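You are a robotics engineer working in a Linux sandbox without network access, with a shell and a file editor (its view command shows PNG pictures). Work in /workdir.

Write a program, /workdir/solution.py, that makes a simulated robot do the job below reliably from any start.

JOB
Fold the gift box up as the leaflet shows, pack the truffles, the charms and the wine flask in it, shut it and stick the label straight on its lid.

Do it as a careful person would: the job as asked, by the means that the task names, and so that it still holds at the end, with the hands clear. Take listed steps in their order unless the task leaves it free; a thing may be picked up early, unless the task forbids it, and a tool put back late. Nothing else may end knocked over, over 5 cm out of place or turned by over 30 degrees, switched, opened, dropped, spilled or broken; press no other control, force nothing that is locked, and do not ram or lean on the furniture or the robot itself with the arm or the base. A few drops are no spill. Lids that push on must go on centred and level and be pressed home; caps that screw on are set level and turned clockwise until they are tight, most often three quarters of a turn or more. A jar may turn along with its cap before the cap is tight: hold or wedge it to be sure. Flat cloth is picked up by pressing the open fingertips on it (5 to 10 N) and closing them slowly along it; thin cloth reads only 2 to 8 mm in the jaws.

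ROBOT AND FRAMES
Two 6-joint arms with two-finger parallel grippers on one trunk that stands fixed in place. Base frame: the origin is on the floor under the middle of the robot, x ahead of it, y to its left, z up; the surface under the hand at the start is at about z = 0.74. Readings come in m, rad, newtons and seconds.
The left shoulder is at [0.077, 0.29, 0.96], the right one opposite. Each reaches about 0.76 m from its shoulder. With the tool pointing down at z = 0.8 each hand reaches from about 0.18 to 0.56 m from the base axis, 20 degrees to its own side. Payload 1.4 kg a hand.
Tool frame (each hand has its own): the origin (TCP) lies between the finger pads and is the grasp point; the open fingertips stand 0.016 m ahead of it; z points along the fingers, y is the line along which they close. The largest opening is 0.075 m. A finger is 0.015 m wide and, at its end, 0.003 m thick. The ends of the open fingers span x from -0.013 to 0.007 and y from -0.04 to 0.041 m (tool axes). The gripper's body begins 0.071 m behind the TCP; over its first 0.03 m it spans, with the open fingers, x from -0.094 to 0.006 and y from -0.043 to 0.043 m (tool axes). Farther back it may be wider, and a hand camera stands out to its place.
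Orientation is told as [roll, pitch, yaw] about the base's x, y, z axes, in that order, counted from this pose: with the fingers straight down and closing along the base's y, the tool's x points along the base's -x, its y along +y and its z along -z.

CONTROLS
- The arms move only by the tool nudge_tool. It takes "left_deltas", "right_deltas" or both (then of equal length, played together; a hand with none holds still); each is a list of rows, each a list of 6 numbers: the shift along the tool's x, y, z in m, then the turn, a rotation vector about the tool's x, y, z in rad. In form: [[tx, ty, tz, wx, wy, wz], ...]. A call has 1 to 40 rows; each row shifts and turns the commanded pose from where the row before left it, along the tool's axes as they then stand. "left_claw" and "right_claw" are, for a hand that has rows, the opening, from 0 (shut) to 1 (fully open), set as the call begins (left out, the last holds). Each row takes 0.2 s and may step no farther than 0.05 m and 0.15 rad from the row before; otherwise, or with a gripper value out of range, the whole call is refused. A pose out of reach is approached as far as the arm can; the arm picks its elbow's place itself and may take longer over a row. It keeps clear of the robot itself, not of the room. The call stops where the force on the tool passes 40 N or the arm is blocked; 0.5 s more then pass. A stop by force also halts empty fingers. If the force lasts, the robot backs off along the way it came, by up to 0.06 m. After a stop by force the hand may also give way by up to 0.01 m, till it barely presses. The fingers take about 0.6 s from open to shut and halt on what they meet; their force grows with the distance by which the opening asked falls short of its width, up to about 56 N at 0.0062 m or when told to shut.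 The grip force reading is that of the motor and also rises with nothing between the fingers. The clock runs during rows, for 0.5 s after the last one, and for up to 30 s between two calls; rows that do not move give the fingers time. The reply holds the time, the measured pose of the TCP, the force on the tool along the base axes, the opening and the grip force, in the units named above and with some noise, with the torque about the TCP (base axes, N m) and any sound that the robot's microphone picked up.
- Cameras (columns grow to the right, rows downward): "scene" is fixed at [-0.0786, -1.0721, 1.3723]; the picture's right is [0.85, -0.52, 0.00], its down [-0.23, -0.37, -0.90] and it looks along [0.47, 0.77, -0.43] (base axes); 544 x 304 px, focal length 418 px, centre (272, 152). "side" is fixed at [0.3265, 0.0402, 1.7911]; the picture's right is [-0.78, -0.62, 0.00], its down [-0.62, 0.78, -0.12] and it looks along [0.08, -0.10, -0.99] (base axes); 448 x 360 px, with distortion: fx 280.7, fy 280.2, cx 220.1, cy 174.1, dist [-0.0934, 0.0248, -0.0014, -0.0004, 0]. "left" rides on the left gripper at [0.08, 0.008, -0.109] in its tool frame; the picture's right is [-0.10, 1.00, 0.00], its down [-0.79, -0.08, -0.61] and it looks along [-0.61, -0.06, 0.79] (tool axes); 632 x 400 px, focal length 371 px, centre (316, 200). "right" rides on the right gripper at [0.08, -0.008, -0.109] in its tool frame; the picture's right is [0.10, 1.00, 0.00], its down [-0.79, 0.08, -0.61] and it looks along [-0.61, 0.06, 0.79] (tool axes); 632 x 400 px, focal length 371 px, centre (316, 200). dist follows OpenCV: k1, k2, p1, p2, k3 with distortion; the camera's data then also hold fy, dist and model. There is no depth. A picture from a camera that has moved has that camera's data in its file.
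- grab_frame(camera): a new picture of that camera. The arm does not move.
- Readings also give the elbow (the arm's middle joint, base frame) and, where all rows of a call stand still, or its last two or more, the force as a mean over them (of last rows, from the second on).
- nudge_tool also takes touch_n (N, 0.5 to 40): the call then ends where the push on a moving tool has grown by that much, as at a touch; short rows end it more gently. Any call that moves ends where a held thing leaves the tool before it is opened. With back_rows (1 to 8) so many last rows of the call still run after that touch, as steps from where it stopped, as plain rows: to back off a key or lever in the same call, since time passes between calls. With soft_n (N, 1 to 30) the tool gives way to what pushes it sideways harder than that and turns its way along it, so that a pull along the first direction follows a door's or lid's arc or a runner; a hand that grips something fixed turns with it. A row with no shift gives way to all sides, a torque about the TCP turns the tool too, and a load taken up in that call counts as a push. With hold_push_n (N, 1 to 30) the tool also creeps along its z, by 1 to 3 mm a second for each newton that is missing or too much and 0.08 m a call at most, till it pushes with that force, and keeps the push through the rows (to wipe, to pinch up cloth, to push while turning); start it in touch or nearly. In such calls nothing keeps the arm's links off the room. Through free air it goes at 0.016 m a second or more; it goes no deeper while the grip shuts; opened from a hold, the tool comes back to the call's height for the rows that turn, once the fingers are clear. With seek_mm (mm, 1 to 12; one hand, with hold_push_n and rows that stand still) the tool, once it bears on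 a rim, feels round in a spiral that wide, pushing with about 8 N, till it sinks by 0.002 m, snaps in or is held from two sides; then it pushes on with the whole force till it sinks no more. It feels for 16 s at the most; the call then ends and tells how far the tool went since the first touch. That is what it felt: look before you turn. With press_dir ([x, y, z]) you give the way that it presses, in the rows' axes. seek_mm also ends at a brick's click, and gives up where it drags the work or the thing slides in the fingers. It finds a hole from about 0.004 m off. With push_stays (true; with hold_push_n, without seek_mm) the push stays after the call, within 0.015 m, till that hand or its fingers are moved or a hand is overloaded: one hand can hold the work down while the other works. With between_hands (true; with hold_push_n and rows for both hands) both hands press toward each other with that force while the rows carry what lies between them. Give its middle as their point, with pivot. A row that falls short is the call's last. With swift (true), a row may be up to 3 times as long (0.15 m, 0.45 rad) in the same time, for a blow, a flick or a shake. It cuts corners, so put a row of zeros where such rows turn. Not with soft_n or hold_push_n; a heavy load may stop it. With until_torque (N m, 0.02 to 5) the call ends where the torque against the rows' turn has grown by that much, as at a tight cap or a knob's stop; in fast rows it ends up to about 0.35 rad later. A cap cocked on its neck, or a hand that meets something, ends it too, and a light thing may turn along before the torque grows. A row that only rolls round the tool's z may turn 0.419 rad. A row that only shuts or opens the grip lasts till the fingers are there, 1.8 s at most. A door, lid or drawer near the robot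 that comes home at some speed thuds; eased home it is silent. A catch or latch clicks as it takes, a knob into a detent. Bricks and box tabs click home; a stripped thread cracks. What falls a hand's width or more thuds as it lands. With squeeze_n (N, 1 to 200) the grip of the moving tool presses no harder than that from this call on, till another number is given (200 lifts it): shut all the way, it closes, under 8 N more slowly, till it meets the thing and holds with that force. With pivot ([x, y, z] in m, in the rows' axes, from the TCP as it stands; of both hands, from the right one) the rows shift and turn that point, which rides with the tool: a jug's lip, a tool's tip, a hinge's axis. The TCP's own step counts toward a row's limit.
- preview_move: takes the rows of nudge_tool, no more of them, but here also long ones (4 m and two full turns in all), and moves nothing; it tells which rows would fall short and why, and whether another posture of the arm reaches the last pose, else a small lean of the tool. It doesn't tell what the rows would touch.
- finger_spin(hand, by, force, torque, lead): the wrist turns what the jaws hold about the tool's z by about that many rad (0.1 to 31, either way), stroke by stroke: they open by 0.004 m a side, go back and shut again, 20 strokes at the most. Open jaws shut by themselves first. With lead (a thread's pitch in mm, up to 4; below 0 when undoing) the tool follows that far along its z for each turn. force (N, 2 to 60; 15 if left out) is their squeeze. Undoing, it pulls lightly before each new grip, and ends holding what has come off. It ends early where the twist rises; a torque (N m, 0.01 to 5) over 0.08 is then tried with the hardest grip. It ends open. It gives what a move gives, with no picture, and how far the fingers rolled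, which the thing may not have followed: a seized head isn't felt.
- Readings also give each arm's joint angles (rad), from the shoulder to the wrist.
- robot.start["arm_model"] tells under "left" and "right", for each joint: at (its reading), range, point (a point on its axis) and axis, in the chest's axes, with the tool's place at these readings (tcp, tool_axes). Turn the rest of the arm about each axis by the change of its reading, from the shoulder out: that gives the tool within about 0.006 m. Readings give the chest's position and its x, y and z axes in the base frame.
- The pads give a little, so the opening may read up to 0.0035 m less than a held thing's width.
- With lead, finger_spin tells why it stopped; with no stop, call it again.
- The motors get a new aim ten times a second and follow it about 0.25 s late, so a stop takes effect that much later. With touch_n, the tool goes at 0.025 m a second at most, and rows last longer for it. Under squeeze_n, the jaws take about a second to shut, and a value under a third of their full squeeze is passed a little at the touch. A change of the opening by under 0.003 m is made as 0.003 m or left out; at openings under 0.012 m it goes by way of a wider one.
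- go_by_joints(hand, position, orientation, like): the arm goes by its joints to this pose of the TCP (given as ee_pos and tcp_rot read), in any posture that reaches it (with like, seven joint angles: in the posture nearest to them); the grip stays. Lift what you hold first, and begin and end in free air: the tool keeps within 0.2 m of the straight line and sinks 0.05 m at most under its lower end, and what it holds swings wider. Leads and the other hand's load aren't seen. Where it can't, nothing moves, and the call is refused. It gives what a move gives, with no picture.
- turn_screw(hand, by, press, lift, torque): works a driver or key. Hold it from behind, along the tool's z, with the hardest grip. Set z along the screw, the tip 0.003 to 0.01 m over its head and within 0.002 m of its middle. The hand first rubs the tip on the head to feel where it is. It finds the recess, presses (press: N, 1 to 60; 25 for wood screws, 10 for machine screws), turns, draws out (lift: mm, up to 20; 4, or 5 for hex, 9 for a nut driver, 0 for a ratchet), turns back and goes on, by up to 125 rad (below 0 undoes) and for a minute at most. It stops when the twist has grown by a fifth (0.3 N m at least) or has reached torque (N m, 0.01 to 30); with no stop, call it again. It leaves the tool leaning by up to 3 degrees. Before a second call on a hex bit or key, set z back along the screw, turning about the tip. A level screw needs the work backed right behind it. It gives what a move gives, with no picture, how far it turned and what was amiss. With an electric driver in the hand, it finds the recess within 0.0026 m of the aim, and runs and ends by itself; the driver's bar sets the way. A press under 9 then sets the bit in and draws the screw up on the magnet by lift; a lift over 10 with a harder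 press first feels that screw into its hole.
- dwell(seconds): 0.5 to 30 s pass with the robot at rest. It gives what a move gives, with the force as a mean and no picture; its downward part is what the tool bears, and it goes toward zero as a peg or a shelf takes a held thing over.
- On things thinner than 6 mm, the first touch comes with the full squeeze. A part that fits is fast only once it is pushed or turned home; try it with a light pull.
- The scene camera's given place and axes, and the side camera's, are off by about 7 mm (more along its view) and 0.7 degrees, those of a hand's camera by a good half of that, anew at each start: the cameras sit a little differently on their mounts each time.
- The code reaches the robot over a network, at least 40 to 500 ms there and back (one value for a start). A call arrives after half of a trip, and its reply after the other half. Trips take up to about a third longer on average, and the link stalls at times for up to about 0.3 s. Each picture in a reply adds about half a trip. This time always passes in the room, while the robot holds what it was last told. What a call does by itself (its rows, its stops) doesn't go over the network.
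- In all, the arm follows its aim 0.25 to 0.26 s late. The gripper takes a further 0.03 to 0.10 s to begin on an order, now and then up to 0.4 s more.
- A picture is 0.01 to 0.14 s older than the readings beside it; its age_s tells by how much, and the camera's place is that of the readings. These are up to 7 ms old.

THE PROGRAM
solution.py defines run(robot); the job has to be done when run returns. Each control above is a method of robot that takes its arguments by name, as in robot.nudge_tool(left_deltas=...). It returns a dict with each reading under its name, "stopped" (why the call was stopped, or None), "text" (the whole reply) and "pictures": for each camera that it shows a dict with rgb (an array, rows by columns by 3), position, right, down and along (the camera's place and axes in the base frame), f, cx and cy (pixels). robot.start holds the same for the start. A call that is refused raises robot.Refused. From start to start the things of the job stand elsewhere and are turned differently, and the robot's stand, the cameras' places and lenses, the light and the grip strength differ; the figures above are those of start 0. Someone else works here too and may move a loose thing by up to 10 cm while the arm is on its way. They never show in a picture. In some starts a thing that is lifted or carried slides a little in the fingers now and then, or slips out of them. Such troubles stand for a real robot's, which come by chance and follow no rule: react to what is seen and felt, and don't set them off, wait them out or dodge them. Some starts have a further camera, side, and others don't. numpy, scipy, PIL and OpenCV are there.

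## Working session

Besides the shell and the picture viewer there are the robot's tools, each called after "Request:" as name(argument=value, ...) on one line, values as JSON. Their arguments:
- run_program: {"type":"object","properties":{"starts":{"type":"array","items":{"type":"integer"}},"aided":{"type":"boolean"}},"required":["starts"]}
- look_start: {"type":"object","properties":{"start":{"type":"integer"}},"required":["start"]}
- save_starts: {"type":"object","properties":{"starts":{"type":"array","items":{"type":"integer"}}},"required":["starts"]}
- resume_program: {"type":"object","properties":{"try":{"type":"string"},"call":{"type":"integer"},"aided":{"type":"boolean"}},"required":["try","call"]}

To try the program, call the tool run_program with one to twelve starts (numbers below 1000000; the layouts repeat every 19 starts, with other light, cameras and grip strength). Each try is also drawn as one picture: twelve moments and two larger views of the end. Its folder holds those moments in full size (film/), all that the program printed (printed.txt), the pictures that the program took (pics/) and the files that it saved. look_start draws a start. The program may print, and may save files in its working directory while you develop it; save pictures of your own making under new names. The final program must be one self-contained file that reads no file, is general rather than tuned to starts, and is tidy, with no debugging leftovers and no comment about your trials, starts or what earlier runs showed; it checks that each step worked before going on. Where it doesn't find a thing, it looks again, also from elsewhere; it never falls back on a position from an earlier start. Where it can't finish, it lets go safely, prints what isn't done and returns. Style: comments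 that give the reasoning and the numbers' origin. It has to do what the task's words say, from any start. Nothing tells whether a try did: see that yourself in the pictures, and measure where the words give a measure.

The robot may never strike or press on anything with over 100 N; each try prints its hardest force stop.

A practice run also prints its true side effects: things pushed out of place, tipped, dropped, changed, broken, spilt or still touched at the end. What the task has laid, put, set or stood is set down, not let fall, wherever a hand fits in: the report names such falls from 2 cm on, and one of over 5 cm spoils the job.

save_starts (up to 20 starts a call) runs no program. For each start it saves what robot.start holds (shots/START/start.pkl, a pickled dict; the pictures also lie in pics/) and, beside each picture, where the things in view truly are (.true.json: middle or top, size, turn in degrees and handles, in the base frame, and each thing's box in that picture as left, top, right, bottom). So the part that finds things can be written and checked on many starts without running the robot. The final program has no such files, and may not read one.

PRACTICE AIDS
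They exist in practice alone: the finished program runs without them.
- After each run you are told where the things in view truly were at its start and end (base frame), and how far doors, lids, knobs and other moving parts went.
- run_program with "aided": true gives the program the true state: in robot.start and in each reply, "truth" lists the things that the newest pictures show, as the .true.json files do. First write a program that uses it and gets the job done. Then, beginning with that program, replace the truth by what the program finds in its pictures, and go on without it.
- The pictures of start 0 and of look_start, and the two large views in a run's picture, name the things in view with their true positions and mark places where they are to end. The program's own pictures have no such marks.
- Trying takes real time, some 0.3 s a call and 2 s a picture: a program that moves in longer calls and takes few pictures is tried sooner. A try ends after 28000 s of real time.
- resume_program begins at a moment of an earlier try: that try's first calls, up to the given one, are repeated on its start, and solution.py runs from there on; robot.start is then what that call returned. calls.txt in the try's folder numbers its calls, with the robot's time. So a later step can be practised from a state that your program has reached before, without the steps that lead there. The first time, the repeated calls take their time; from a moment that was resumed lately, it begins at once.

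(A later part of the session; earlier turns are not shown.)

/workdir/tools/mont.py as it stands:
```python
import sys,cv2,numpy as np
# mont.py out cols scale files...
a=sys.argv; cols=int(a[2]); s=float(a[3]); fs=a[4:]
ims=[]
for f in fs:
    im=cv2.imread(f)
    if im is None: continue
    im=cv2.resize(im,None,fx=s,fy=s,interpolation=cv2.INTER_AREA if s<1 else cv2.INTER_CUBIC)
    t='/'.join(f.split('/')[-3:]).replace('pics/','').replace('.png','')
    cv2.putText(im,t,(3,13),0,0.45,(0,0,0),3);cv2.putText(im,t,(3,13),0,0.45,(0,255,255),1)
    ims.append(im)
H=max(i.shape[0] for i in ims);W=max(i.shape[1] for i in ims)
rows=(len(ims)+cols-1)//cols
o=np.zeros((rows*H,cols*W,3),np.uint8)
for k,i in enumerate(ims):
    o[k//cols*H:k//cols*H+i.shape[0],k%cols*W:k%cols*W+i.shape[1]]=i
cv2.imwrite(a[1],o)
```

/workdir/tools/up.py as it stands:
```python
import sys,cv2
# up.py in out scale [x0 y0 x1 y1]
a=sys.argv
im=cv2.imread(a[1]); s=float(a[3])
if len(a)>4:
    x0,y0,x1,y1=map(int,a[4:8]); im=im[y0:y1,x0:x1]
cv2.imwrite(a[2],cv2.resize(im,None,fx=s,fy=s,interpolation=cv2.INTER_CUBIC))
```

```bash
cd /workdir; ls runs/002_start0 runs/002_start0/*/; cut -c1-700 runs/002_start0/printed.txt; cat runs/002_start0/calls.txt | cut -c1-200
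```

```text
runs/002_start0:
calls.txt
film
film.png
pics
printed.txt
solution.py

runs/002_start0/film/:
00_0s.png
01_0s.png
02_6s.png
03_6s.png
04_6s.png
05_12s.png
06_12s.png
07_17s.png
08_17s.png
09_17s.png
10_19s.png
11_19s.png

runs/002_start0/pics/:
000_left.json
000_left.png
000_right.json
000_right.png
000_scene.json
000_scene.png
000_side.json
000_side.png
003_right.json
003_right.png
006_right.json
006_right.png
008_right.json
008_right.png
010_right.json
010_right.png
013_right.json
013_right.png
015_right.json
015_right.png
/workdir/runs/002_start0 ['.link', 'solution.py', 'printed.txt', 'pics'] True
['Refused', '__class__', '__delattr__', '__dict__', '__dir__', '__doc__', '__eq__', '__firstlineno__', '__format__', '__ge__', '__getattr__', '__getattribute__', '__getstate__', '__gt__', '__hash__', '__init__', '__init_subclass__', '__le__', '__lt__', '__module__', '__ne__', '__new__', '__reduce__', '__reduce_ex__', '__repr__', '__setattr__', '__sizeof__', '__static_attributes__', '__str__', '__subclasshook__', '__weakref__', '_answer', '_n', 'start']
left cmd [0.3  0.35 1.  ] got [0.2987, 0.3508, 1.0003] [0.007, -0.004, 0.002] None [] 2.3
time_s: 2.3
left_ee_pos: [0.2987, 0.3508, 1.0003]
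left_tcp_rot: [0.007, -0.004, 0.002]
left_force: [-1.0, -0.2, 0.1]
left_moment: [0.06, -0.01, 0.02]
left_width: 0.0749
left_grip_force: 0.0
left_joint angles: [-0.175, 0.054, 0.0, 1.689, 1.393, 1.576, -0.173]
left_elbow: [0.094, 0.306, 1.224]
right_ee_pos: [0.3198, -0.0988, 0.9566]
right_tcp_rot: [0.0, -0.003, 0.002]
right_force: [-0.3, 0.5, 0.3]
right_moment: [0.01, -0.02, 0.01]
right_width: 0.0749
right_grip_force: 0.2
right_joint angles: [0.586, 0.354, 0.0, 1.497, 1.286, 1.573, 0.583]
right_elbow: [0.153, -0.2381, 1.2081]
left joints allow a turn about the tool's z of: [1.92, -2.269]
chest position: [-0.0, -0.0001, 0.96]
chest axes: [[1.0, 0.0, 0.0], [0.0, 1.0, 0.0], [0.0, 0.0, 1.0]]
[{'name': 'gift box', 'centre': [0.431, -0.088, 0.741], 'size': [0.186, 0.113, 0.003], 'yaw': -102.0, 'tilt': 0, 'foot_top_z': [0.74, 0.743]}, {'name': 'truffles', 'centre': [0.476, 0.268, 0.753], 'size': [0.105, 0.05, 0.017], 'yaw': -105.0, 'tilt': 0, 'foot_top_z': [0.745, 0.762]}, {'name': 'gift box inside', 'top': [0.435, -0.089, 0.743], 'size': [0.142, 0.086], 'yaw': -102.0}, {'name': 'charms', 'centre': [0.394, 0.29, 0.753], 'size': [0.08, 0.05, 0.016], 'yaw': -105.0, 'tilt': 0, 'foot_top_z': [0.745, 0.761]}, {'name': 'wine flask', 'centre': [0.558, 0.246, 0.755], 'size': [0.046, 0.1, 0.02], 'yaw': -15.0, 'tilt': 0, 'foot_top_z': [0.745, 0.765]}, {'name': 'label', 'centre': [0.502, -0.4
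right cmd [ 0.5  -0.15  1.  ] got [0.4975, -0.1486, 1.0004] [0.004, -0.595, -0.005] None [] 4.5
right cmd [ 0.6  -0.15  0.98] got [0.5995, -0.1483, 0.9818] [0.005, -0.7, -0.004] None [] 6.4
right cmd [ 0.66 -0.2   1.02] got [0.6581, -0.1979, 1.0209] [0.005, -0.806, -0.007] None [] 8.1
right cmd [ 0.66 -0.08  1.02] got [0.6564, -0.1864, 1.0189] [0.005, -0.803, -0.003] None [] 9.5
right cmd [ 0.66 -0.2   0.93] got [0.6566, -0.3072, 0.9284] [0.005, -0.799, -0.011] None [] 11.9
right cmd [ 0.66 -0.08  0.93] got [0.6559, -0.1862, 0.9293] [0.007, -0.803, -0.004] None [] 14.0
taken
[0.6559, -0.1859, 0.9295] [0.007, -0.804, -0.002] [-3.4, -1.3, -0.2]
[0.6559, -0.1859, 0.9295] [0.007, -0.804, -0.002] [-1.8, -0.4, -0.8]
[0.6559, -0.1859, 0.9295] [0.007, -0.804, -0.002] [-3.4, 0.3, -0.2]
[0.656, -0.1859, 0.9295] [0.007, -0.804, -0.002] [-2.4, -0.5, -0.2]
{'stopped': None, 'text': 'right hand would fall short: row 1, 2 (row 1: the arm is stretched; short by 0.217 m and 0.0 rad; no clear posture reaches the last pose from here)', 'right hand would fall short': 'row 1, 2 (row 1: the arm is stretched; short by 0.217 m and 0.0 rad; no clear posture reaches the last pose from here)', 'truth': [{'name': 'gift box', 'centre': [0.431, -0.088, 0.741], 'size': [0.186, 0.113, 0.003], 'yaw': -102.0, 'tilt': 0, 'foot_top_z': [0.74, 0.743]}, {'name': 'truffles', 'centre': [0.476, 0.268, 0.753], 'size': [0.105, 0.05, 0.017], 'yaw': -105.0, 'tilt': 0, 'foot_top_z': [0.745, 0.762]}, {'name': 'gift box inside', 'top': [0.435, -0.089, 0.743], 'size': [0.142, 0.
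1 2.3 s nudge_tool
2 4.5 s nudge_tool
3 4.7 s grab_frame
4 6.4 s nudge_tool
5 6.6 s grab_frame
6 8.1 s nudge_tool
7 8.3 s grab_frame
8 9.5 s nudge_tool
9 9.7 s grab_frame
10 11.9 s nudge_tool
11 12.1 s grab_frame
12 14.0 s nudge_tool
13 14.3 s grab_frame
14 15.3 s nudge_tool
15 16.4 s nudge_tool
16 17.3 s nudge_tool
17 18.3 s nudge_tool
18 18.5 s preview_move
```

```bash
cd /workdir; python3 tools/mont.py v/a.png 3 0.8 runs/002_start0/pics/0{03,06,08,10,13,15}_right.png
```

```text
(no output)
```

View /workdir/v/a.png

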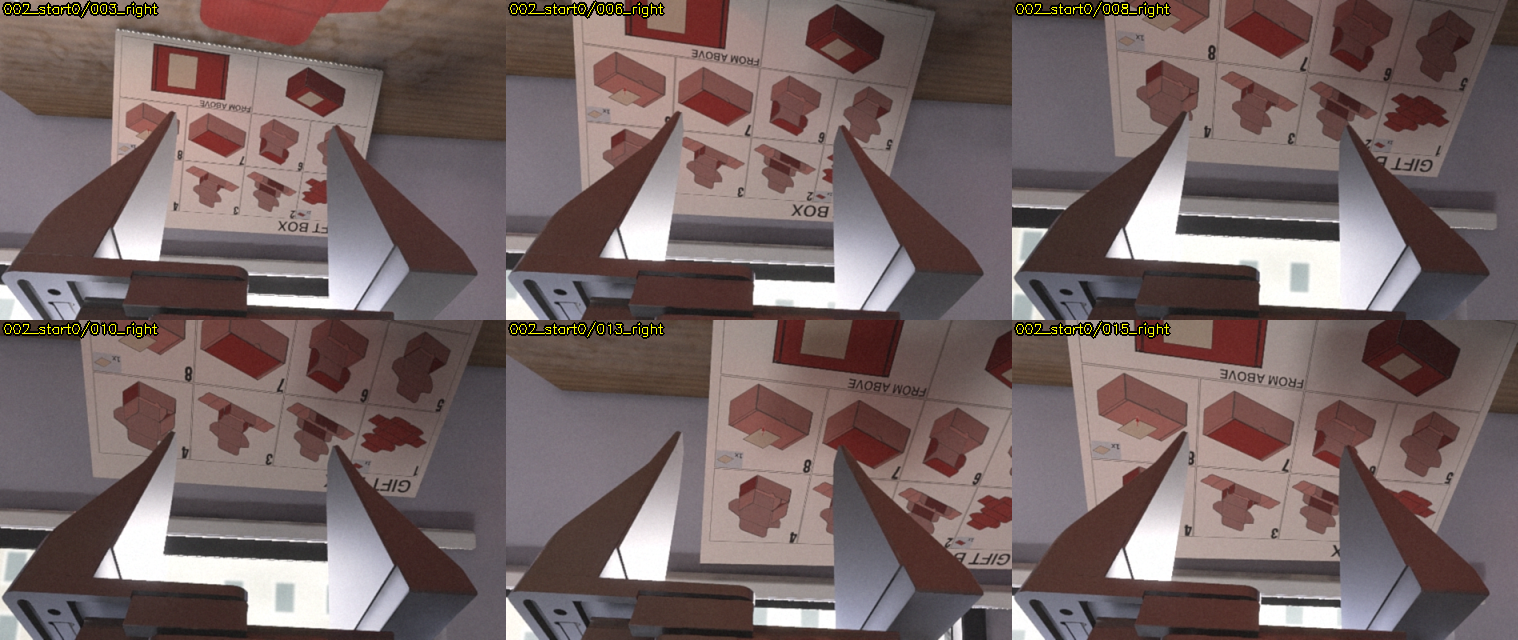

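```bash
cd /workdir; python3 - <<'E'
import cv2,numpy as np
def f(n,box,s):
    im=cv2.imread(f'runs/002_start0/pics/{n}_right.png'); x0,y0,x1,y1=box
    im=cv2.rotate(im[y0:y1,x0:x1],cv2.ROTATE_180)
    im=np.clip(im.astype(float)*1.6,0,255).astype(np.uint8)
    return cv2.resize(im,None,fx=s,fy=s,interpolation=cv2.INTER_CUBIC)
cv2.imwrite('v/a.png',f('008',(100,0,600,230),3.2))
cv2.imwrite('v/b.png',f('006',(70,0,540,280),3.2))
E
```

```text
(no output)
```

View /workdir/v/a.png

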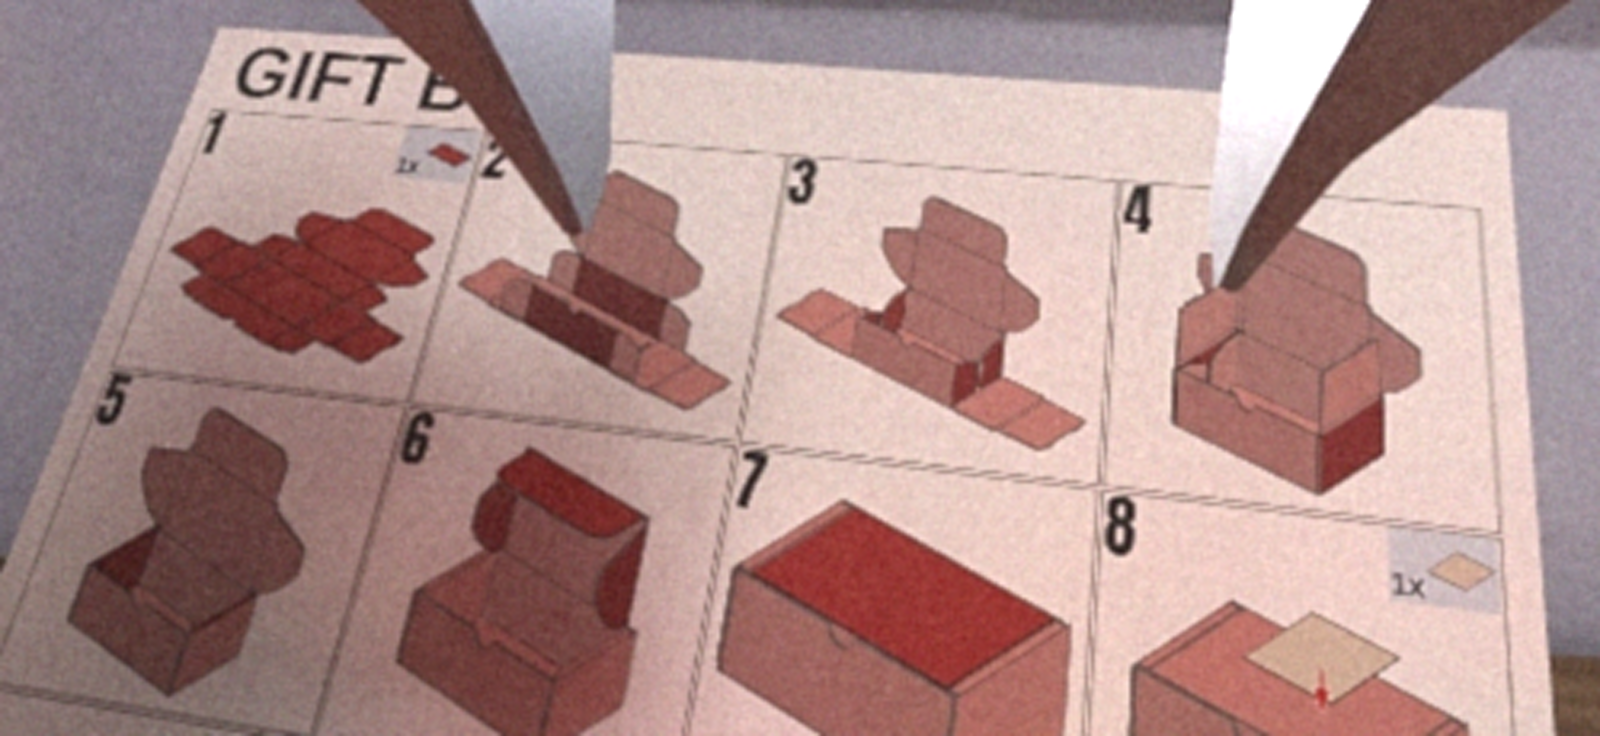

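View /workdir/v/b.png

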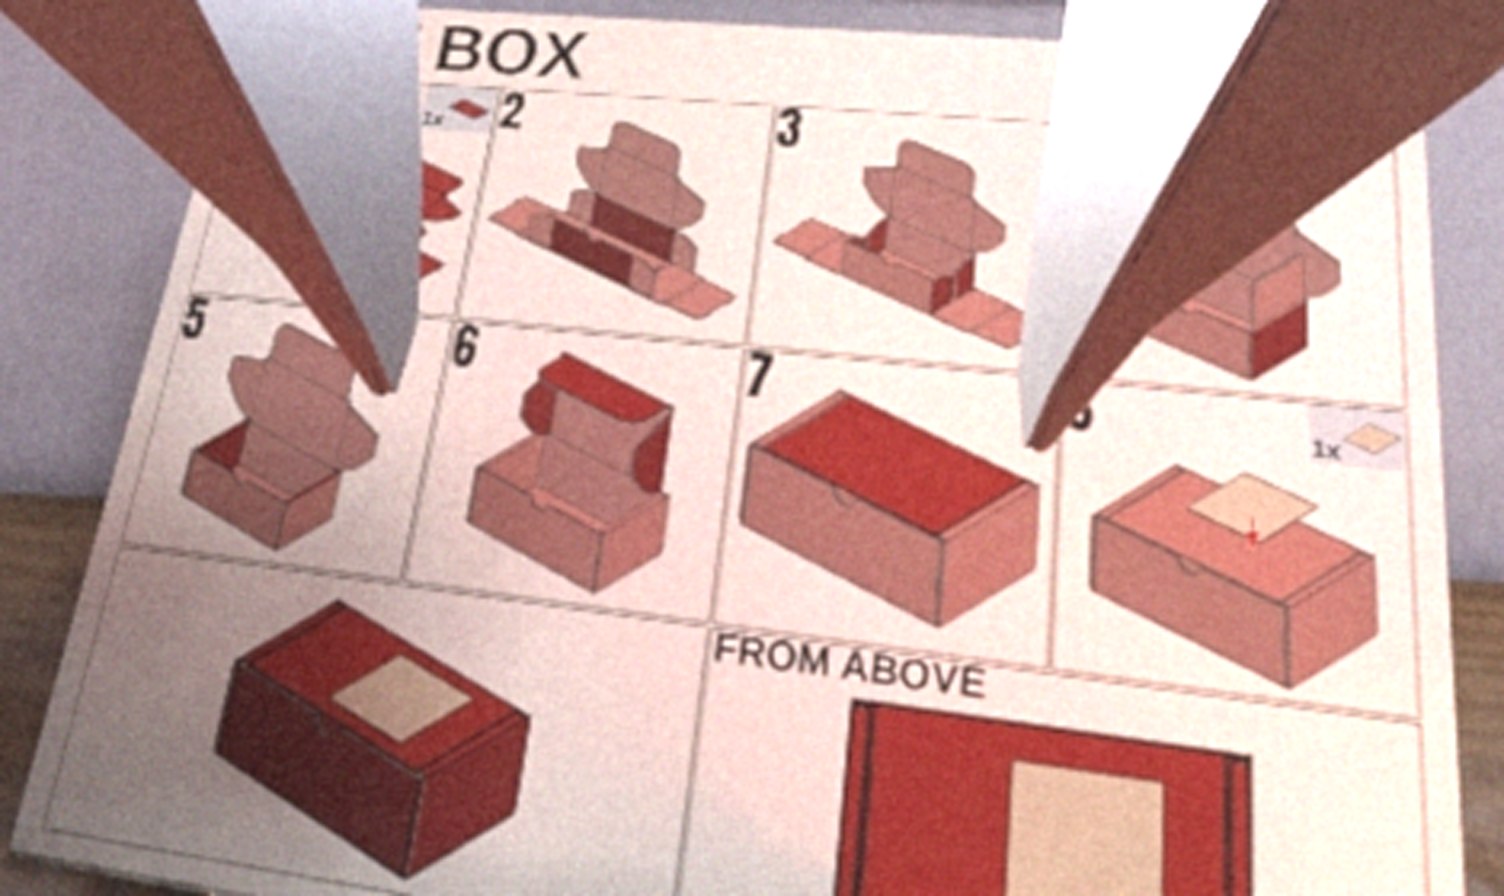

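```bash
cd /workdir
python3 - <<'E'
import json,pickle,numpy as np,collections
D=collections.defaultdict(list)
for s in range(19):
    T={}
    for c in ['scene','left','right','side']:
        try:
            for t in json.load(open(f'shots/{s}/pics/000_{c}.true.json'))['things']: T[t['name']]=t
        except Exception as e: pass
    d=pickle.load(open(f'shots/{s}/start.pkl','rb'))
    print(s,{k:(p['rgb'].shape[:2],p['f'],p.get('model')) for k,p in d['pictures'].items()},d['left_tcp_rot'][2],d['right_tcp_rot'][2], T.get('gift box leaflet',{}).get('centre'))
    # fit frame from symmetrical points
    b=T['gift box'];a=np.radians(b['yaw']+90)
    pts=[(np.array(T[f'gift box left {n}'][k])-T[f'gift box right {n}'][k]) for n in['inner wall','wall top','outer wall','front ear','back ear'] for k in['centre','pivot'] if f'gift box left {n}' in T and f'gift box right {n}' in T]
    if pts:
        v=np.sum(pts,0);a=np.arctan2(v[1],v[0])-np.pi/2
    R=np.array([[np.cos(a),-np.sin(a),0],[np.sin(a),np.cos(a),0],[0,0,1]])
    for n,t in T.items():
        if n.startswith('gift box') and 'leaflet' not in n:
            for k in['centre','pivot','handles','top']:
                if k in t:
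                    p=R.T@(np.array(t[k]).reshape(3)-b['centre']);p[1]=abs(p[1])
                    D[n.replace('left ','').replace('right ',''),k].append(p)
for k,v in sorted(D.items()): print(k,len(v),(np.mean(v,0)*1000).round(1),(np.std(v,0)*1000).round(1))
E
```

```text
0 {'scene': ((304, 544), 417.6, None), 'right': ((400, 632), 370.6, None), 'left': ((400, 632), 370.6, None), 'side': ((360, 448), 280.7, 'radial')} -0.004 0.002 None
1 {'scene': ((304, 544), 417.6, None), 'right': ((400, 632), 370.6, None), 'left': ((400, 632), 370.6, None), 'side': ((360, 448), 329.7, 'radial')} -0.002 0.002 None
2 {'scene': ((304, 544), 417.6, None), 'right': ((400, 632), 370.6, None), 'left': ((400, 632), 370.6, None), 'side': ((360, 448), 323.9, 'radial')} -0.002 -0.003 None
3 {'scene': ((304, 544), 417.6, None), 'right': ((400, 632), 370.6, None), 'left': ((400, 632), 370.6, None), 'side': ((360, 448), 338.1, 'radial')} -0.002 0.002 None
4 {'scene': ((304, 544), 387.8, None), 'right': ((400, 632), 370.6, None), 'left': ((400, 632), 370.6, None), 'side': ((360, 448), 289.0, 'radial')} -0.003 0.002 None
5 {'scene': ((304, 544), 417.6, None), 'right': ((400, 632), 370.6, None), 'left': ((400, 632), 370.6, None), 'side': ((360, 448), 449.4, 'radial')} -0.003 0.002 None
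6 {'scene': ((304, 544), 417.6, None), 'right': ((400, 632), 370.6, None), 'left': ((400, 632), 370.6, None), 'side': ((360, 448), 414.6, 'radial')} -0.001 0.003 None
7 {'scene': ((304, 544), 417.6, None), 'right': ((400, 632), 370.6, None), 'left': ((400, 632), 370.6, None), 'side': ((360, 448), 325.0, 'radial')} -0.004 0.0 None
8 {'scene': ((304, 544), 417.6, None), 'right': ((400, 632), 370.6, None), 'left': ((400, 632), 370.6, None), 'side': ((360, 448), 399.5, 'radial')} -0.005 0.0 None
9 {'scene': ((304, 544), 417.6, None), 'right': ((400, 632), 370.6, None), 'left': ((400, 632), 370.6, None), 'side': ((360, 448), 377.5, 'radial')} -0.003 -0.004 None
10 {'scene': ((304, 544), 417.6, None), 'right': ((400, 632), 370.6, None), 'left': ((400, 632), 370.6, None), 'side': ((360, 448), 310.8, 'radial')} -0.004 0.002 None
11 {'scene': ((304, 544), 417.6, None), 'right': ((400, 632), 370.6, None), 'left': ((400, 632), 370.6, None), 'side': ((360, 448), 373.3, 'radial')} -0.002 -0.004 None
12 {'scene': ((304, 544), 417.6, None), 'right': ((400, 632), 370.6, None), 'left': ((400, 632), 370.6, None), 'side': ((360, 448), 260.4, 'radial')} 0.001 0.002 None
13 {'scene': ((304, 544), 417.6, None), 'right': ((400, 632), 370.6, None), 'left': ((400, 632), 370.6, None), 'side': ((360, 448), 335.0, 'radial')} -0.001 0.002 None
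14 {'scene': ((304, 544), 417.6, None), 'right': ((400, 632), 370.6, None), 'left': ((400, 632), 370.6, None), 'side': ((360, 448), 328.9, 'radial')} -0.002 -0.01 None
15 {'scene': ((304, 544), 417.6, None), 'right': ((400, 632), 370.6, None), 'left': ((400, 632), 370.6, None), 'side': ((360, 448), 328.5, 'radial')} -0.003 0.002 None
16 {'scene': ((304, 544), 417.6, None), 'right': ((400, 632), 370.6, None), 'left': ((400, 632), 370.6, None), 'side': ((360, 448), 356.7, 'radial')} 0.003 0.002 None
17 {'scene': ((304, 544), 417.6, None), 'right': ((400, 632), 370.6, None), 'left': ((400, 632), 370.6, None), 'side': ((360, 448), 260.6, 'radial')} -0.004 0.002 None
18 {'scene': ((304, 544), 417.6, None), 'right': ((400, 632), 370.6, None), 'left': ((400, 632), 370.6, None), 'side': ((360, 448), 348.1, 'radial')} 0.001 0.0 None
('gift box', 'centre') 19 [0. 0. 0.] [0. 0. 0.]
('gift box back ear', 'centre') 20 [ 90.7 115.3   0. ] [0.5 0.5 0. ]
('gift box back ear', 'handles') 20 [ 86.8 134.3   0. ] [0.4 0.4 0. ]
('gift box back ear', 'pivot') 20 [92.7 90.1  0. ] [0.5 0.4 0. ]
('gift box back wall', 'centre') 14 [92.2  0.3  0. ] [0.3 0.3 0. ]
('gift box back wall', 'pivot') 14 [56.6  0.3  0. ] [0.3 0.2 0. ]
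('gift box front ear', 'centre') 31 [-90.6 115.3   0. ] [0.4 0.3 0. ]
('gift box front ear', 'handles') 31 [-86.7 134.3   0. ] [0.5 0.5 0. ]
('gift box front ear', 'pivot') 31 [-92.7  90.    0. ] [0.4 0.4 0. ]
('gift box front wall', 'centre') 15 [-91.8   0.2   0. ] [0.3 0.2 0. ]
('gift box front wall', 'pivot') 15 [-56.5   0.3   0. ] [0.4 0.2 0. ]
('gift box inner wall', 'centre') 25 [ -0.  206.2   0. ] [0.4 0.5 0. ]
('gift box inner wall', 'handles') 25 [-1.000e-01  2.334e+02  0.000e+00] [0.5 0.4 0. ]
('gift box inner wall', 'pivot') 25 [-1.000e-01  1.712e+02  0.000e+00] [0.4 0.4 0. ]
('gift box inside', 'top') 19 [4.2 0.3 2. ] [0.4 0.2 0. ]
('gift box lid', 'centre') 2 [182.1   0.6   0. ] [0.2 0.2 0. ]
('gift box lid', 'pivot') 2 [127.2   0.7   0. ] [0.1 0.3 0. ]
('gift box lid wing', 'centre') 7 [182.1 108.4   0. ] [0.5 0.6 0. ]
('gift box lid wing', 'handles') 7 [192.9 136.2   0. ] [0.4 0.6 0. ]
('gift box lid wing', 'pivot') 7 [180.9  82.    0. ] [0.2 0.6 0. ]
('gift box outer wall', 'centre') 29 [1.000e-01 1.291e+02 0.000e+00] [0.4 0.5 0. ]
('gift box outer wall', 'pivot') 29 [-0.  93.4  0. ] [0.4 0.5 0. ]
('gift box wall top', 'centre') 29 [ -0.  167.9   0. ] [0.4 0.4 0. ]
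('gift box wall top', 'pivot') 29 [ -0.  164.4   0. ] [0.4 0.5 0. ]
```

```bash
cd /workdir; mkdir -p dev; cat > dev/k0.py <<'E'
import numpy as np, cv2, pickle
from scipy.spatial.transform import Rotation as Rot
R0=np.diag([-1.,1,-1])
def rot(rpy): return Rot.from_euler('xyz',rpy).as_matrix()@R0
def expm(v): return cv2.Rodrigues(np.asarray(v,float))[0]
def logm(R): return Rot.from_matrix(R).as_rotvec()
def pose(R,p):
    T=np.eye(4);T[:3,:3]=R;T[:3,3]=p;return T
def inv(T): return pose(T[:3,:3].T,-T[:3,:3].T@T[:3,3])
J=[0,1,3,4,5,6]
class Chain:
    def __init__(s,m,z=0.96):
        s.at=np.array(m['at'])[J]; s.rng=np.array(m['range'])[J]
        s.pt=np.array(m['point'])[J]+[0,0,z]; s.ax=np.array(m['axis'])[J]; s.ax/=np.linalg.norm(s.ax,axis=1)[:,None]
        s.T0=pose(Rot.from_matrix(np.array(m['tool_axes']).T).as_matrix(),np.array(m['tcp'])+[0,0,z])
    def fk(s,q,jac=False):
        T=np.eye(4);A=[];P=[]
        for a,p,d in zip(s.ax,s.pt,q-s.at):
            A.append(T[:3,:3]@a);P.append(T[:3,:3]@p+T[:3,3])
            R=expm(a*d);T=T@pose(R,p-R@p)
        T=T@s.T0
        if not jac: return T
        A=np.array(A);P=np.array(P)
        return T,np.vstack([np.cross(A,T[:3,3]-P).T,A.T]),A,P
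    def ik(s,G,q=None,n=60):
        q=(s.at if q is None else q).copy()
        for i in range(n):
            T,Jm,_,_=s.fk(q,True)
            e=np.r_[G[:3,3]-T[:3,3],logm(G[:3,:3]@T[:3,:3].T)]
            if np.abs(e).max()<1e-5:break
            d=np.linalg.solve(Jm.T@Jm+1e-5*np.eye(6),Jm.T@e)
            q=np.clip(q+d*min(1,.4/max(np.abs(d).max(),1e-9)),s.rng[:,0],s.rng[:,1])
        return q,np.linalg.norm(e[:3])+.1*np.linalg.norm(e[3:])
E
python3 - <<'E'
import sys;sys.path.insert(0,'dev')
from k0 import *
np.set_printoptions(precision=3,suppress=True,linewidth=150)
d=pickle.load(open('shots/0/start.pkl','rb'))
c=Chain(d['arm_model']['right'])
for p,r in [([.66,-.2,1.02],[0,-.8,0]),([.66,-.08,1.02],[0,-.8,0]),([.66,-.186,1.02],[0,-.8,0])]:
    print(c.ik(pose(rot(r),p)))
l=Chain(d['arm_model']['left'])
print(l.fk(np.array([-0.175, 0.054, 1.689, 1.393, 1.576, -0.173])))
for z in(.76,.85,.95,1.0,1.05):
  print(z,[ (x,'%d'%(c.ik(pose(rot([0,0,0]),[x,-.05,z]))[1]*1000)) for x in np.arange(.1,.7,.05).round(2).tolist()])
E
```

```text
(array([0.193, 1.029, 0.276, 1.046, 1.709, 0.135]), np.float64(0.004470721554028835))
(array([0.406, 1.178, 0.035, 1.171, 1.858, 0.291]), np.float64(0.03770746514587978))
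(array([0.219, 0.962, 0.418, 0.974, 1.727, 0.154]), np.float64(0.0055103863865170015))
[[-1.    -0.002  0.005  0.299]
 [-0.002  1.     0.006  0.351]
 [-0.005  0.006 -1.     1.   ]
 [ 0.     0.     0.     1.   ]]
0.76 [(0.1, '0'), (0.15, '0'), (0.2, '0'), (0.25, '0'), (0.3, '0'), (0.35, '0'), (0.4, '0'), (0.45, '0'), (0.5, '12'), (0.55, '58'), (0.6, '102'), (0.65, '148')]
0.85 [(0.1, '0'), (0.15, '0'), (0.2, '0'), (0.25, '0'), (0.3, '0'), (0.35, '0'), (0.4, '0'), (0.45, '0'), (0.5, '17'), (0.55, '57'), (0.6, '102'), (0.65, '148')]
0.95 [(0.1, '0'), (0.15, '0'), (0.2, '0'), (0.25, '0'), (0.3, '0'), (0.35, '0'), (0.4, '0'), (0.45, '49'), (0.5, '46'), (0.55, '71'), (0.6, '113'), (0.65, '158')]
1.0 [(0.1, '0'), (0.15, '0'), (0.2, '0'), (0.25, '0'), (0.3, '0'), (0.35, '20'), (0.4, '86'), (0.45, '79'), (0.5, '62'), (0.55, '86'), (0.6, '126'), (0.65, '169')]
1.05 [(0.1, '21'), (0.15, '22'), (0.2, '28'), (0.25, '42'), (0.3, '79'), (0.35, '132'), (0.4, '117'), (0.45, '91'), (0.5, '78'), (0.55, '104'), (0.6, '142'), (0.65, '185')]
```

```bash
cd /workdir; cat > dev/m0.py <<'E'
def Rx(a): return expm([a,0,0])
def Ry(a): return expm([0,a,0])
def Rz(a): return expm([0,0,a])
class Rig:
    def __init__(s,robot):
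        s.robot=robot; s.last=robot.start; s.log=[]
        s.chain={h:Chain(robot.start['arm_model'][h]) for h in('left','right')} if 'arm_model' in robot.start else None
        s.cmd={h:s.read(h) for h in('left','right')}
    def read(s,h): return pose(rot(s.last[h+'_tcp_rot']),s.last[h+'_ee_pos'])
    def q(s,h): return np.array(s.last[h+'_joint angles'])[J]
    def move(s,goals,v=.04,w=.13,still=0,**k):
        n=1
        for h,G in goals.items():
            C=s.cmd[h]; n=max(n,int(np.ceil(max(np.linalg.norm(G[:3,3]-C[:3,3])/v,np.linalg.norm(logm(C[:3,:3].T@G[:3,:3]))/w))))
        for h,G in goals.items():
            C=s.cmd[h]; rv=logm(C[:3,:3].T@G[:3,:3]); rows=[]
            for i in range(n):
                Rc=C[:3,:3]@expm(rv*i/n)
                rows.append([float(x) for x in np.r_[Rc.T@(G[:3,3]-C[:3,3])/n,rv/n]])
            k[h+'_deltas']=rows+[[0.]*6]*still; s.cmd[h]=G
        s.last=r=s.robot.nudge_tool(**k)
        ex=[l for l in r['text'].split('\n') if not l.startswith(('left_','right_','chest','time_s','left joints','right joints'))]
        if ex or r['stopped']: print('   ',r['stopped'],ex)
        return r
    def snap(s,c,tag=''):
        r=s.robot.grab_frame(camera=c)
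        s.log.append(dict(cam=c,pic=r['pictures'][c],last={k:v for k,v in s.last.items() if k!='pictures'},truth=r.get('truth'),tag=tag,cmd=dict(s.cmd)))
        return r['pictures'][c]
E
cat > dev/e1.py <<'E'
def run(robot):
    g=Rig(robot); rng=np.random.default_rng(1)
    T={t['name']:t for t in robot.start['truth']}; b=np.array(T['gift box']['centre'])
    park={'left':pose(rot([0,0,0]),[.25,.42,1.0]),'right':pose(rot([0,0,0]),[.25,-.42,1.0])}
    g.move(park)
    for h,sg in(('right',-1),('left',1)):
        k=0
        while k<16:
            R=Rz(rng.uniform(-.6,1.6)*-sg)@Ry(rng.uniform(-.5,.5))@Rx(rng.uniform(-.4,.4))@R0
            if k<3: R=Rz(-sg*.5*k)@Ry(.45)@R0
            d=R@np.array([-.42,0,.9]); dist=rng.uniform(.22,.36)
            if d[2]>-.55: continue
            cam=b+[rng.uniform(-.02,.06),rng.uniform(-.04,.04),0]-d/np.linalg.norm(d)*dist
            p=cam-R@np.array([.08,0,-.109])
            if p[2]<.8 or p[0]<.2: continue
            q,e=g.chain[h].ik(pose(R,p),g.q(h))
            if e>1e-4 or (q<g.chain[h].rng[:,0]+.05).any() or (q>g.chain[h].rng[:,1]-.05).any() or q[2]<.3:
                if k<3 and rng.random()<.05: k+=1
                continue
            g.move({h:pose(R,p)},still=2); g.snap(h); k+=1
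            print(h,q.round(2),(g.read(h)[:3,3]-p).round(4))
        g.move({h:park[h]})
    g.snap('scene');g.snap('side')
    pickle.dump(dict(log=g.log,start=robot.start),open('log.pkl','wb'))
E
cat dev/k0.py dev/m0.py dev/e1.py > solution.py
```

```text
(no output)
```

Request:
run_program(starts=[0,7], aided=true)

```text
start 0: the program ran to its end; ended at 92 s after 57 calls; force stops 0; side effects: none; picture: runs/003_start0/film.png
truly, at the start (base frame, m): gift box middle [0.431, -0.088, 0.741], turned -102.0 degrees; truffles middle [0.476, 0.268, 0.753], turned -105.0 degrees; gift box inside top [0.435, -0.089, 0.743], turned -102.0 degrees; charms middle [0.394, 0.29, 0.753], turned -105.0 degrees; wine flask middle [0.558, 0.246, 0.755], turned -15.0 degrees; label middle [0.502, -0.408, 0.815], turned -110.0 degrees; gift box front wall middle [0.341, -0.069, 0.741], turned to 0.0 degrees (shut 90.0, open 0.0); gift box right front ear middle [0.319, -0.182, 0.741], turned to -0.0 degrees (shut 90.0, open 0.0); gift box left front ear middle [0.366, 0.043, 0.741], turned to -0.0 degrees (shut 90.0, open 0.0); gift box right outer wall middle [0.404, -0.214, 0.741], turned to -0.0 degrees (shut 90.0, open 0.0); gift box left inner wall middle [0.474, 0.114, 0.741], turned to 0.0 degrees (shut 90.0, open 0.0); gift box right wall top middle [0.396, -0.252, 0.741], turned to 0.0 degrees (shut 90.0, open 0.0); gift box left wall top middle [0.466, 0.076, 0.741], turned to 0.0 degrees (shut 90.0, open 0.0); gift box left outer wall middle [0.458, 0.038, 0.741], turned to -0.0 degrees (shut 90.0, open 0.0); gift box back wall middle [0.521, -0.107, 0.741], turned to -0.0 degrees (shut 90.0, open 0.0); gift box right inner wall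 middle [0.388, -0.29, 0.741], turned to 0.0 degrees (shut 90.0, open 0.0)
truly, at the end (base frame, m): gift box middle [0.431, -0.088, 0.741], turned -102.0 degrees; truffles middle [0.476, 0.268, 0.753], turned -105.0 degrees; gift box inside top [0.435, -0.089, 0.743], turned -102.0 degrees; charms middle [0.394, 0.29, 0.753], turned -105.0 degrees; wine flask middle [0.558, 0.246, 0.755], turned -15.0 degrees; label middle [0.502, -0.408, 0.815], turned -110.0 degrees; door lever middle [0.089, 0.572, 1.021], turned to -0.0 degrees (shut 0.0, open 40.0); gift box right inner wall middle [0.388, -0.29, 0.741], turned to 0.0 degrees (shut 90.0, open 0.0); gift box right wall top middle [0.396, -0.252, 0.741], turned to 0.0 degrees (shut 90.0, open 0.0); gift box right front ear middle [0.319, -0.182, 0.741], turned to -0.0 degrees (shut 90.0, open 0.0); gift box right outer wall middle [0.404, -0.214, 0.741], turned to -0.0 degrees (shut 90.0, open 0.0); label feeder middle [0.542, -0.423, 0.777], turned -110.0 degrees; gift tray middle [0.476, 0.268, 0.746], turned -105.0 degrees; gift box right back ear middle [0.496, -0.219, 0.741], turned to 0.0 degrees (shut 90.0, open 0.0); gift box front wall middle [0.341, -0.069, 0.741], turned to 0.0 degrees (shut 90.0, open 0.0)
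truly, parts that move: gift box front wall turns from 90 (shut) to 0 (open) degrees: 0 at the start, 0 to 0 on the way, 0 at the end; gift box right front ear turns from 90 (shut) to 0 (open) degrees: -0 at the start, -0 to -0 on the way, -0 at the end; gift box left front ear turns from 90 (shut) to 0 (open) degrees: -0 at the start, -0 to -0 on the way, -0 at the end; gift box right outer wall turns from 90 (shut) to 0 (open) degrees: -0 at the start, -0 to -0 on the way, -0 at the end; gift box left inner wall turns from 90 (shut) to 0 (open) degrees: 0 at the start, 0 to 0 on the way, 0 at the end; gift box right wall top turns from 90 (shut) to 0 (open) degrees: 0 at the start, 0 to 0 on the way, 0 at the end; gift box left wall top turns from 90 (shut) to 0 (open) degrees: 0 at the start, 0 to 0 on the way, 0 at the end; gift box left outer wall turns from 90 (shut) to 0 (open) degrees: -0 at the start, -0 to -0 on the way, -0 at the end
right [ 0.54  0.47  1.49  1.11  1.61 -0.36] [-0.0012  0.0007  0.0007]
right [0.5  0.6  1.55 0.88 1.6  0.52] [-0.0001  0.0002  0.0009]
right [ 0.47  0.74  0.94  1.48  1.65 -0.51] [-0.0007  0.0015  0.0012]
right [ 0.66  0.62  1.63  0.72  1.66 -0.71] [0.0004 0.0011 0.0005]
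right [0.82 0.85 1.02 1.36 1.93 1.42] [0.     0.0005 0.0008]
right [0.24 0.58 1.22 1.31 1.34 0.4 ] [-0.0001 -0.0001  0.0002]
right [ 0.68  1.04  0.89  1.34  1.71 -0.46] [-0.0012 -0.0007 -0.0001]
right [0.68 0.69 1.17 1.37 1.82 1.13] [ 0.0001  0.0005 -0.0005]
right [0.39 0.55 1.59 0.8  1.43 0.18] [-0.0008 -0.0002  0.001 ]
right [0.5  0.65 1.34 1.08 1.61 0.8 ] [-0.0006  0.0007  0.0007]
right [ 0.63  0.86  1.17  1.    1.76 -0.51] [-0.0003  0.0005 -0.0007]
right [0.85 0.88 1.24 1.14 2.1  1.17] [ 0.0003 -0.0001  0.0008]
right [ 0.4   0.16  2.09  0.52  1.5  -0.13] [0.001  0.0001 0.0005]
left [ 0.4   0.57  1.4   0.95  1.14 -0.46] [-0.0002  0.0004  0.0004]
left [1.03 1.13 0.55 1.33 1.88 0.14] [ 0.0009 -0.0012  0.0012]
left [0.96 0.8  1.3  0.83 1.97 0.16] [ 0.001  -0.0015 -0.0009]
left [ 0.7   0.91  0.88  1.24  1.45 -0.64] [0.0007 0.0005 0.0014]
left [ 0.64  0.41  1.64  0.7   1.37 -0.08] [ 0.0008  0.     -0.0003]
left [0.93 0.35 1.78 0.58 1.7  0.5 ] [ 0.0005  0.0008 -0.0011]
left [0.86 0.62 1.29 1.   1.65 0.12] [0.0002 0.0006 0.0008]
left [ 0.61  1.11  0.68  1.22  1.34 -0.05] [0.0016 0.0011 0.0013]
left [ 0.51  0.66  1.37  0.92  1.1  -0.86] [-0.0002  0.0008 -0.0005]
left [0.81 0.88 0.97 1.06 1.75 0.69] [0.0005 0.0002 0.0004]
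left [ 0.97  0.7   1.45  0.64  1.84 -0.42] [ 0.001   0.0002 -0.    ]
left [0.71 0.64 1.26 0.91 1.46 0.24] [ 0.0004 -0.0004 -0.0004]
left [0.88 0.83 1.09 0.96 1.84 0.14] [ 0.001  -0.0016  0.0009]

start 7: the program ran to its end; ended at 87 s after 57 calls; force stops 0; side effects: none; picture: runs/003_start7/film.png
truly, at the start (base frame, m): gift box middle [0.383, 0.024, 0.741], turned -70.0 degrees; truffles middle [0.388, 0.352, 0.753], turned 74.0 degrees; gift box inside top [0.387, 0.026, 0.743], turned -70.0 degrees; charms middle [0.47, 0.328, 0.753], turned 74.0 degrees; wine flask middle [0.307, 0.376, 0.755], turned 164.0 degrees; label middle [0.395, -0.358, 0.815], turned -105.0 degrees; gift box left inner wall middle [0.313, 0.218, 0.741], turned to 0.0 degrees (shut 90.0, open 0.0); gift box left wall top middle [0.326, 0.182, 0.741], turned to 0.0 degrees (shut 90.0, open 0.0); gift box left outer wall middle [0.339, 0.146, 0.741], turned to -0.0 degrees (shut 90.0, open 0.0); gift box front wall middle [0.297, -0.007, 0.741], turned to 0.0 degrees (shut 90.0, open 0.0); gift box right front ear middle [0.338, -0.115, 0.741], turned to -0.0 degrees (shut 90.0, open 0.0); gift box left back ear middle [0.429, 0.164, 0.741], turned to 0.0 degrees (shut 90.0, open 0.0); gift box left front ear middle [0.259, 0.101, 0.741], turned to -0.0 degrees (shut 90.0, open 0.0); gift tray middle [0.388, 0.352, 0.746], turned 74.0 degrees; gift box right outer wall middle [0.428, -0.097, 0.741], turned to -0.0 degrees (shut 90.0, open 0.0); gift box left lid wing middle [0.517, 0.189, 0.741], turned to 0.0 degrees (shut 90.0, open 0.0)
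truly, at the end (base frame, m): gift box middle [0.383, 0.024, 0.741], turned -70.0 degrees; truffles middle [0.388, 0.352, 0.753], turned 74.0 degrees; gift box inside top [0.387, 0.026, 0.743], turned -70.0 degrees; charms middle [0.47, 0.328, 0.753], turned 74.0 degrees; wine flask middle [0.307, 0.376, 0.755], turned 164.0 degrees; label middle [0.395, -0.358, 0.815], turned -105.0 degrees; label feeder middle [0.437, -0.369, 0.777], turned -105.0 degrees; gift tray middle [0.388, 0.352, 0.746], turned 74.0 degrees; door lever middle [0.039, 0.622, 1.021], turned to -0.0 degrees (shut 0.0, open 40.0); gift box left inner wall middle [0.313, 0.218, 0.741], turned to 0.0 degrees (shut 90.0, open 0.0); gift box left wall top middle [0.326, 0.182, 0.741], turned to 0.0 degrees (shut 90.0, open 0.0); gift box left outer wall middle [0.339, 0.146, 0.741], turned to -0.0 degrees (shut 90.0, open 0.0); gift box left back ear middle [0.429, 0.164, 0.741], turned to 0.0 degrees (shut 90.0, open 0.0); gift box right front ear middle [0.338, -0.115, 0.741], turned to -0.0 degrees (shut 90.0, open 0.0); gift box left front ear middle [0.259, 0.101, 0.741], turned to -0.0 degrees (shut 90.0, open 0.0); gift box right inner wall middle [0.454, -0.169, 0.741], turned to 0.0 degrees (shut 90.0, open 0.0)
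truly, parts that move: gift box left inner wall turns from 90 (shut) to 0 (open) degrees: 0 at the start, 0 to 0 on the way, 0 at the end; gift box left wall top turns from 90 (shut) to 0 (open) degrees: 0 at the start, 0 to 0 on the way, 0 at the end; gift box left outer wall turns from 90 (shut) to 0 (open) degrees: -0 at the start, -0 to -0 on the way, -0 at the end; gift box front wall turns from 90 (shut) to 0 (open) degrees: 0 at the start, 0 to 0 on the way, 0 at the end; gift box right front ear turns from 90 (shut) to 0 (open) degrees: -0 at the start, -0 to -0 on the way, -0 at the end; gift box left back ear turns from 90 (shut) to 0 (open) degrees: 0 at the start, 0 to 0 on the way, 0 at the end; gift box left front ear turns from 90 (shut) to 0 (open) degrees: -0 at the start, -0 to -0 on the way, -0 at the end; gift box right outer wall turns from 90 (shut) to 0 (open) degrees: -0 at the start, -0 to -0 on the way, -0 at the end
right [ 0.83  0.61  1.27  1.2   1.63 -0.07] [-0.0005  0.0012 -0.0001]
right [0.78 0.72 1.37 0.97 1.63 0.8 ] [-0.0003  0.0013  0.0008]
right [ 0.92  0.8   1.32  0.88  1.71 -0.45] [-0.0014  0.0006 -0.0006]
right [0.54 0.55 1.27 1.22 1.36 0.7 ] [ 0.0001  0.0008 -0.0005]
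right [0.68 0.6  1.51 0.8  1.49 0.46] [-0.0006  0.0008  0.0009]
right [0.77 0.78 1.12 1.18 1.62 1.06] [-0.0011  0.0006  0.0009]
right [ 0.87  1.13  0.66  1.29  1.78 -0.27] [-0.0004  0.0009  0.0007]
right [0.76 0.23 2.   0.54 1.63 0.21] [-0.0004  0.0007 -0.0013]
right [ 0.6   1.04  0.71  1.47  1.35 -0.4 ] [0.0001 0.0008 0.001 ]
right [ 0.65  0.76  1.27  1.05  1.36 -0.57] [-0.0009 -0.0005 -0.    ]
right [ 1.07 -0.07  2.27  0.53  1.89  1.03] [-0.0011  0.0016  0.0008]
right [0.9  0.44 1.83 0.48 1.75 0.67] [-0.0006  0.001   0.0002]
right [0.65 0.33 1.88 0.7  1.4  1.05] [-0.0004  0.0008 -0.0002]
left [0.54 0.46 1.46 1.11 1.5  0.36] [-0.0004  0.0006  0.0021]
left [ 0.58  0.15  1.95  0.74  1.51 -0.35] [0.     0.0007 0.0005]
left [0.61 0.26 2.3  0.06 1.49 0.59] [-0.0007  0.      0.0009]
left [0.56 0.31 1.92 0.59 1.48 0.22] [-0.0008 -0.0006  0.0002]
left [0.59 0.32 1.66 0.92 1.47 1.11] [ 0.0002 -0.0002  0.0006]
left [ 0.87  0.86  1.12  1.31  1.85 -0.15] [-0.     -0.0007  0.0008]
left [ 0.5   0.31  1.84  0.8   1.37 -0.98] [ 0.001   0.0007 -0.0004]
left [0.75 0.41 1.47 1.15 1.66 1.05] [-0.0003  0.0002  0.0013]
left [ 0.62  0.41  1.91  0.6   1.39 -0.95] [-0.0004  0.0002  0.0013]
left [ 0.78  0.72  1.35  0.93  1.74 -0.4 ] [-0.0005 -0.0001  0.0002]
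left [ 0.57  0.88  1.02  1.29  1.3  -1.02] [0.0003 0.0004 0.0005]
left [ 0.92  0.32  1.78  0.94  1.87 -0.23] [ 0.0008 -0.0001  0.0001]
left [ 0.68  0.61  1.29  1.29  1.51 -0.  ] [0.0008 0.0012 0.0001]
```

```bash
cd /workdir; python3 tools/mont.py v/a.png 4 0.62 $(ls runs/003_start7/pics/0[0-9][0-9]_right.png | tail -8)  $(ls runs/003_start7/pics/0[0-9][0-9]_left.png | tail -8)
```

```text
(no output)
```

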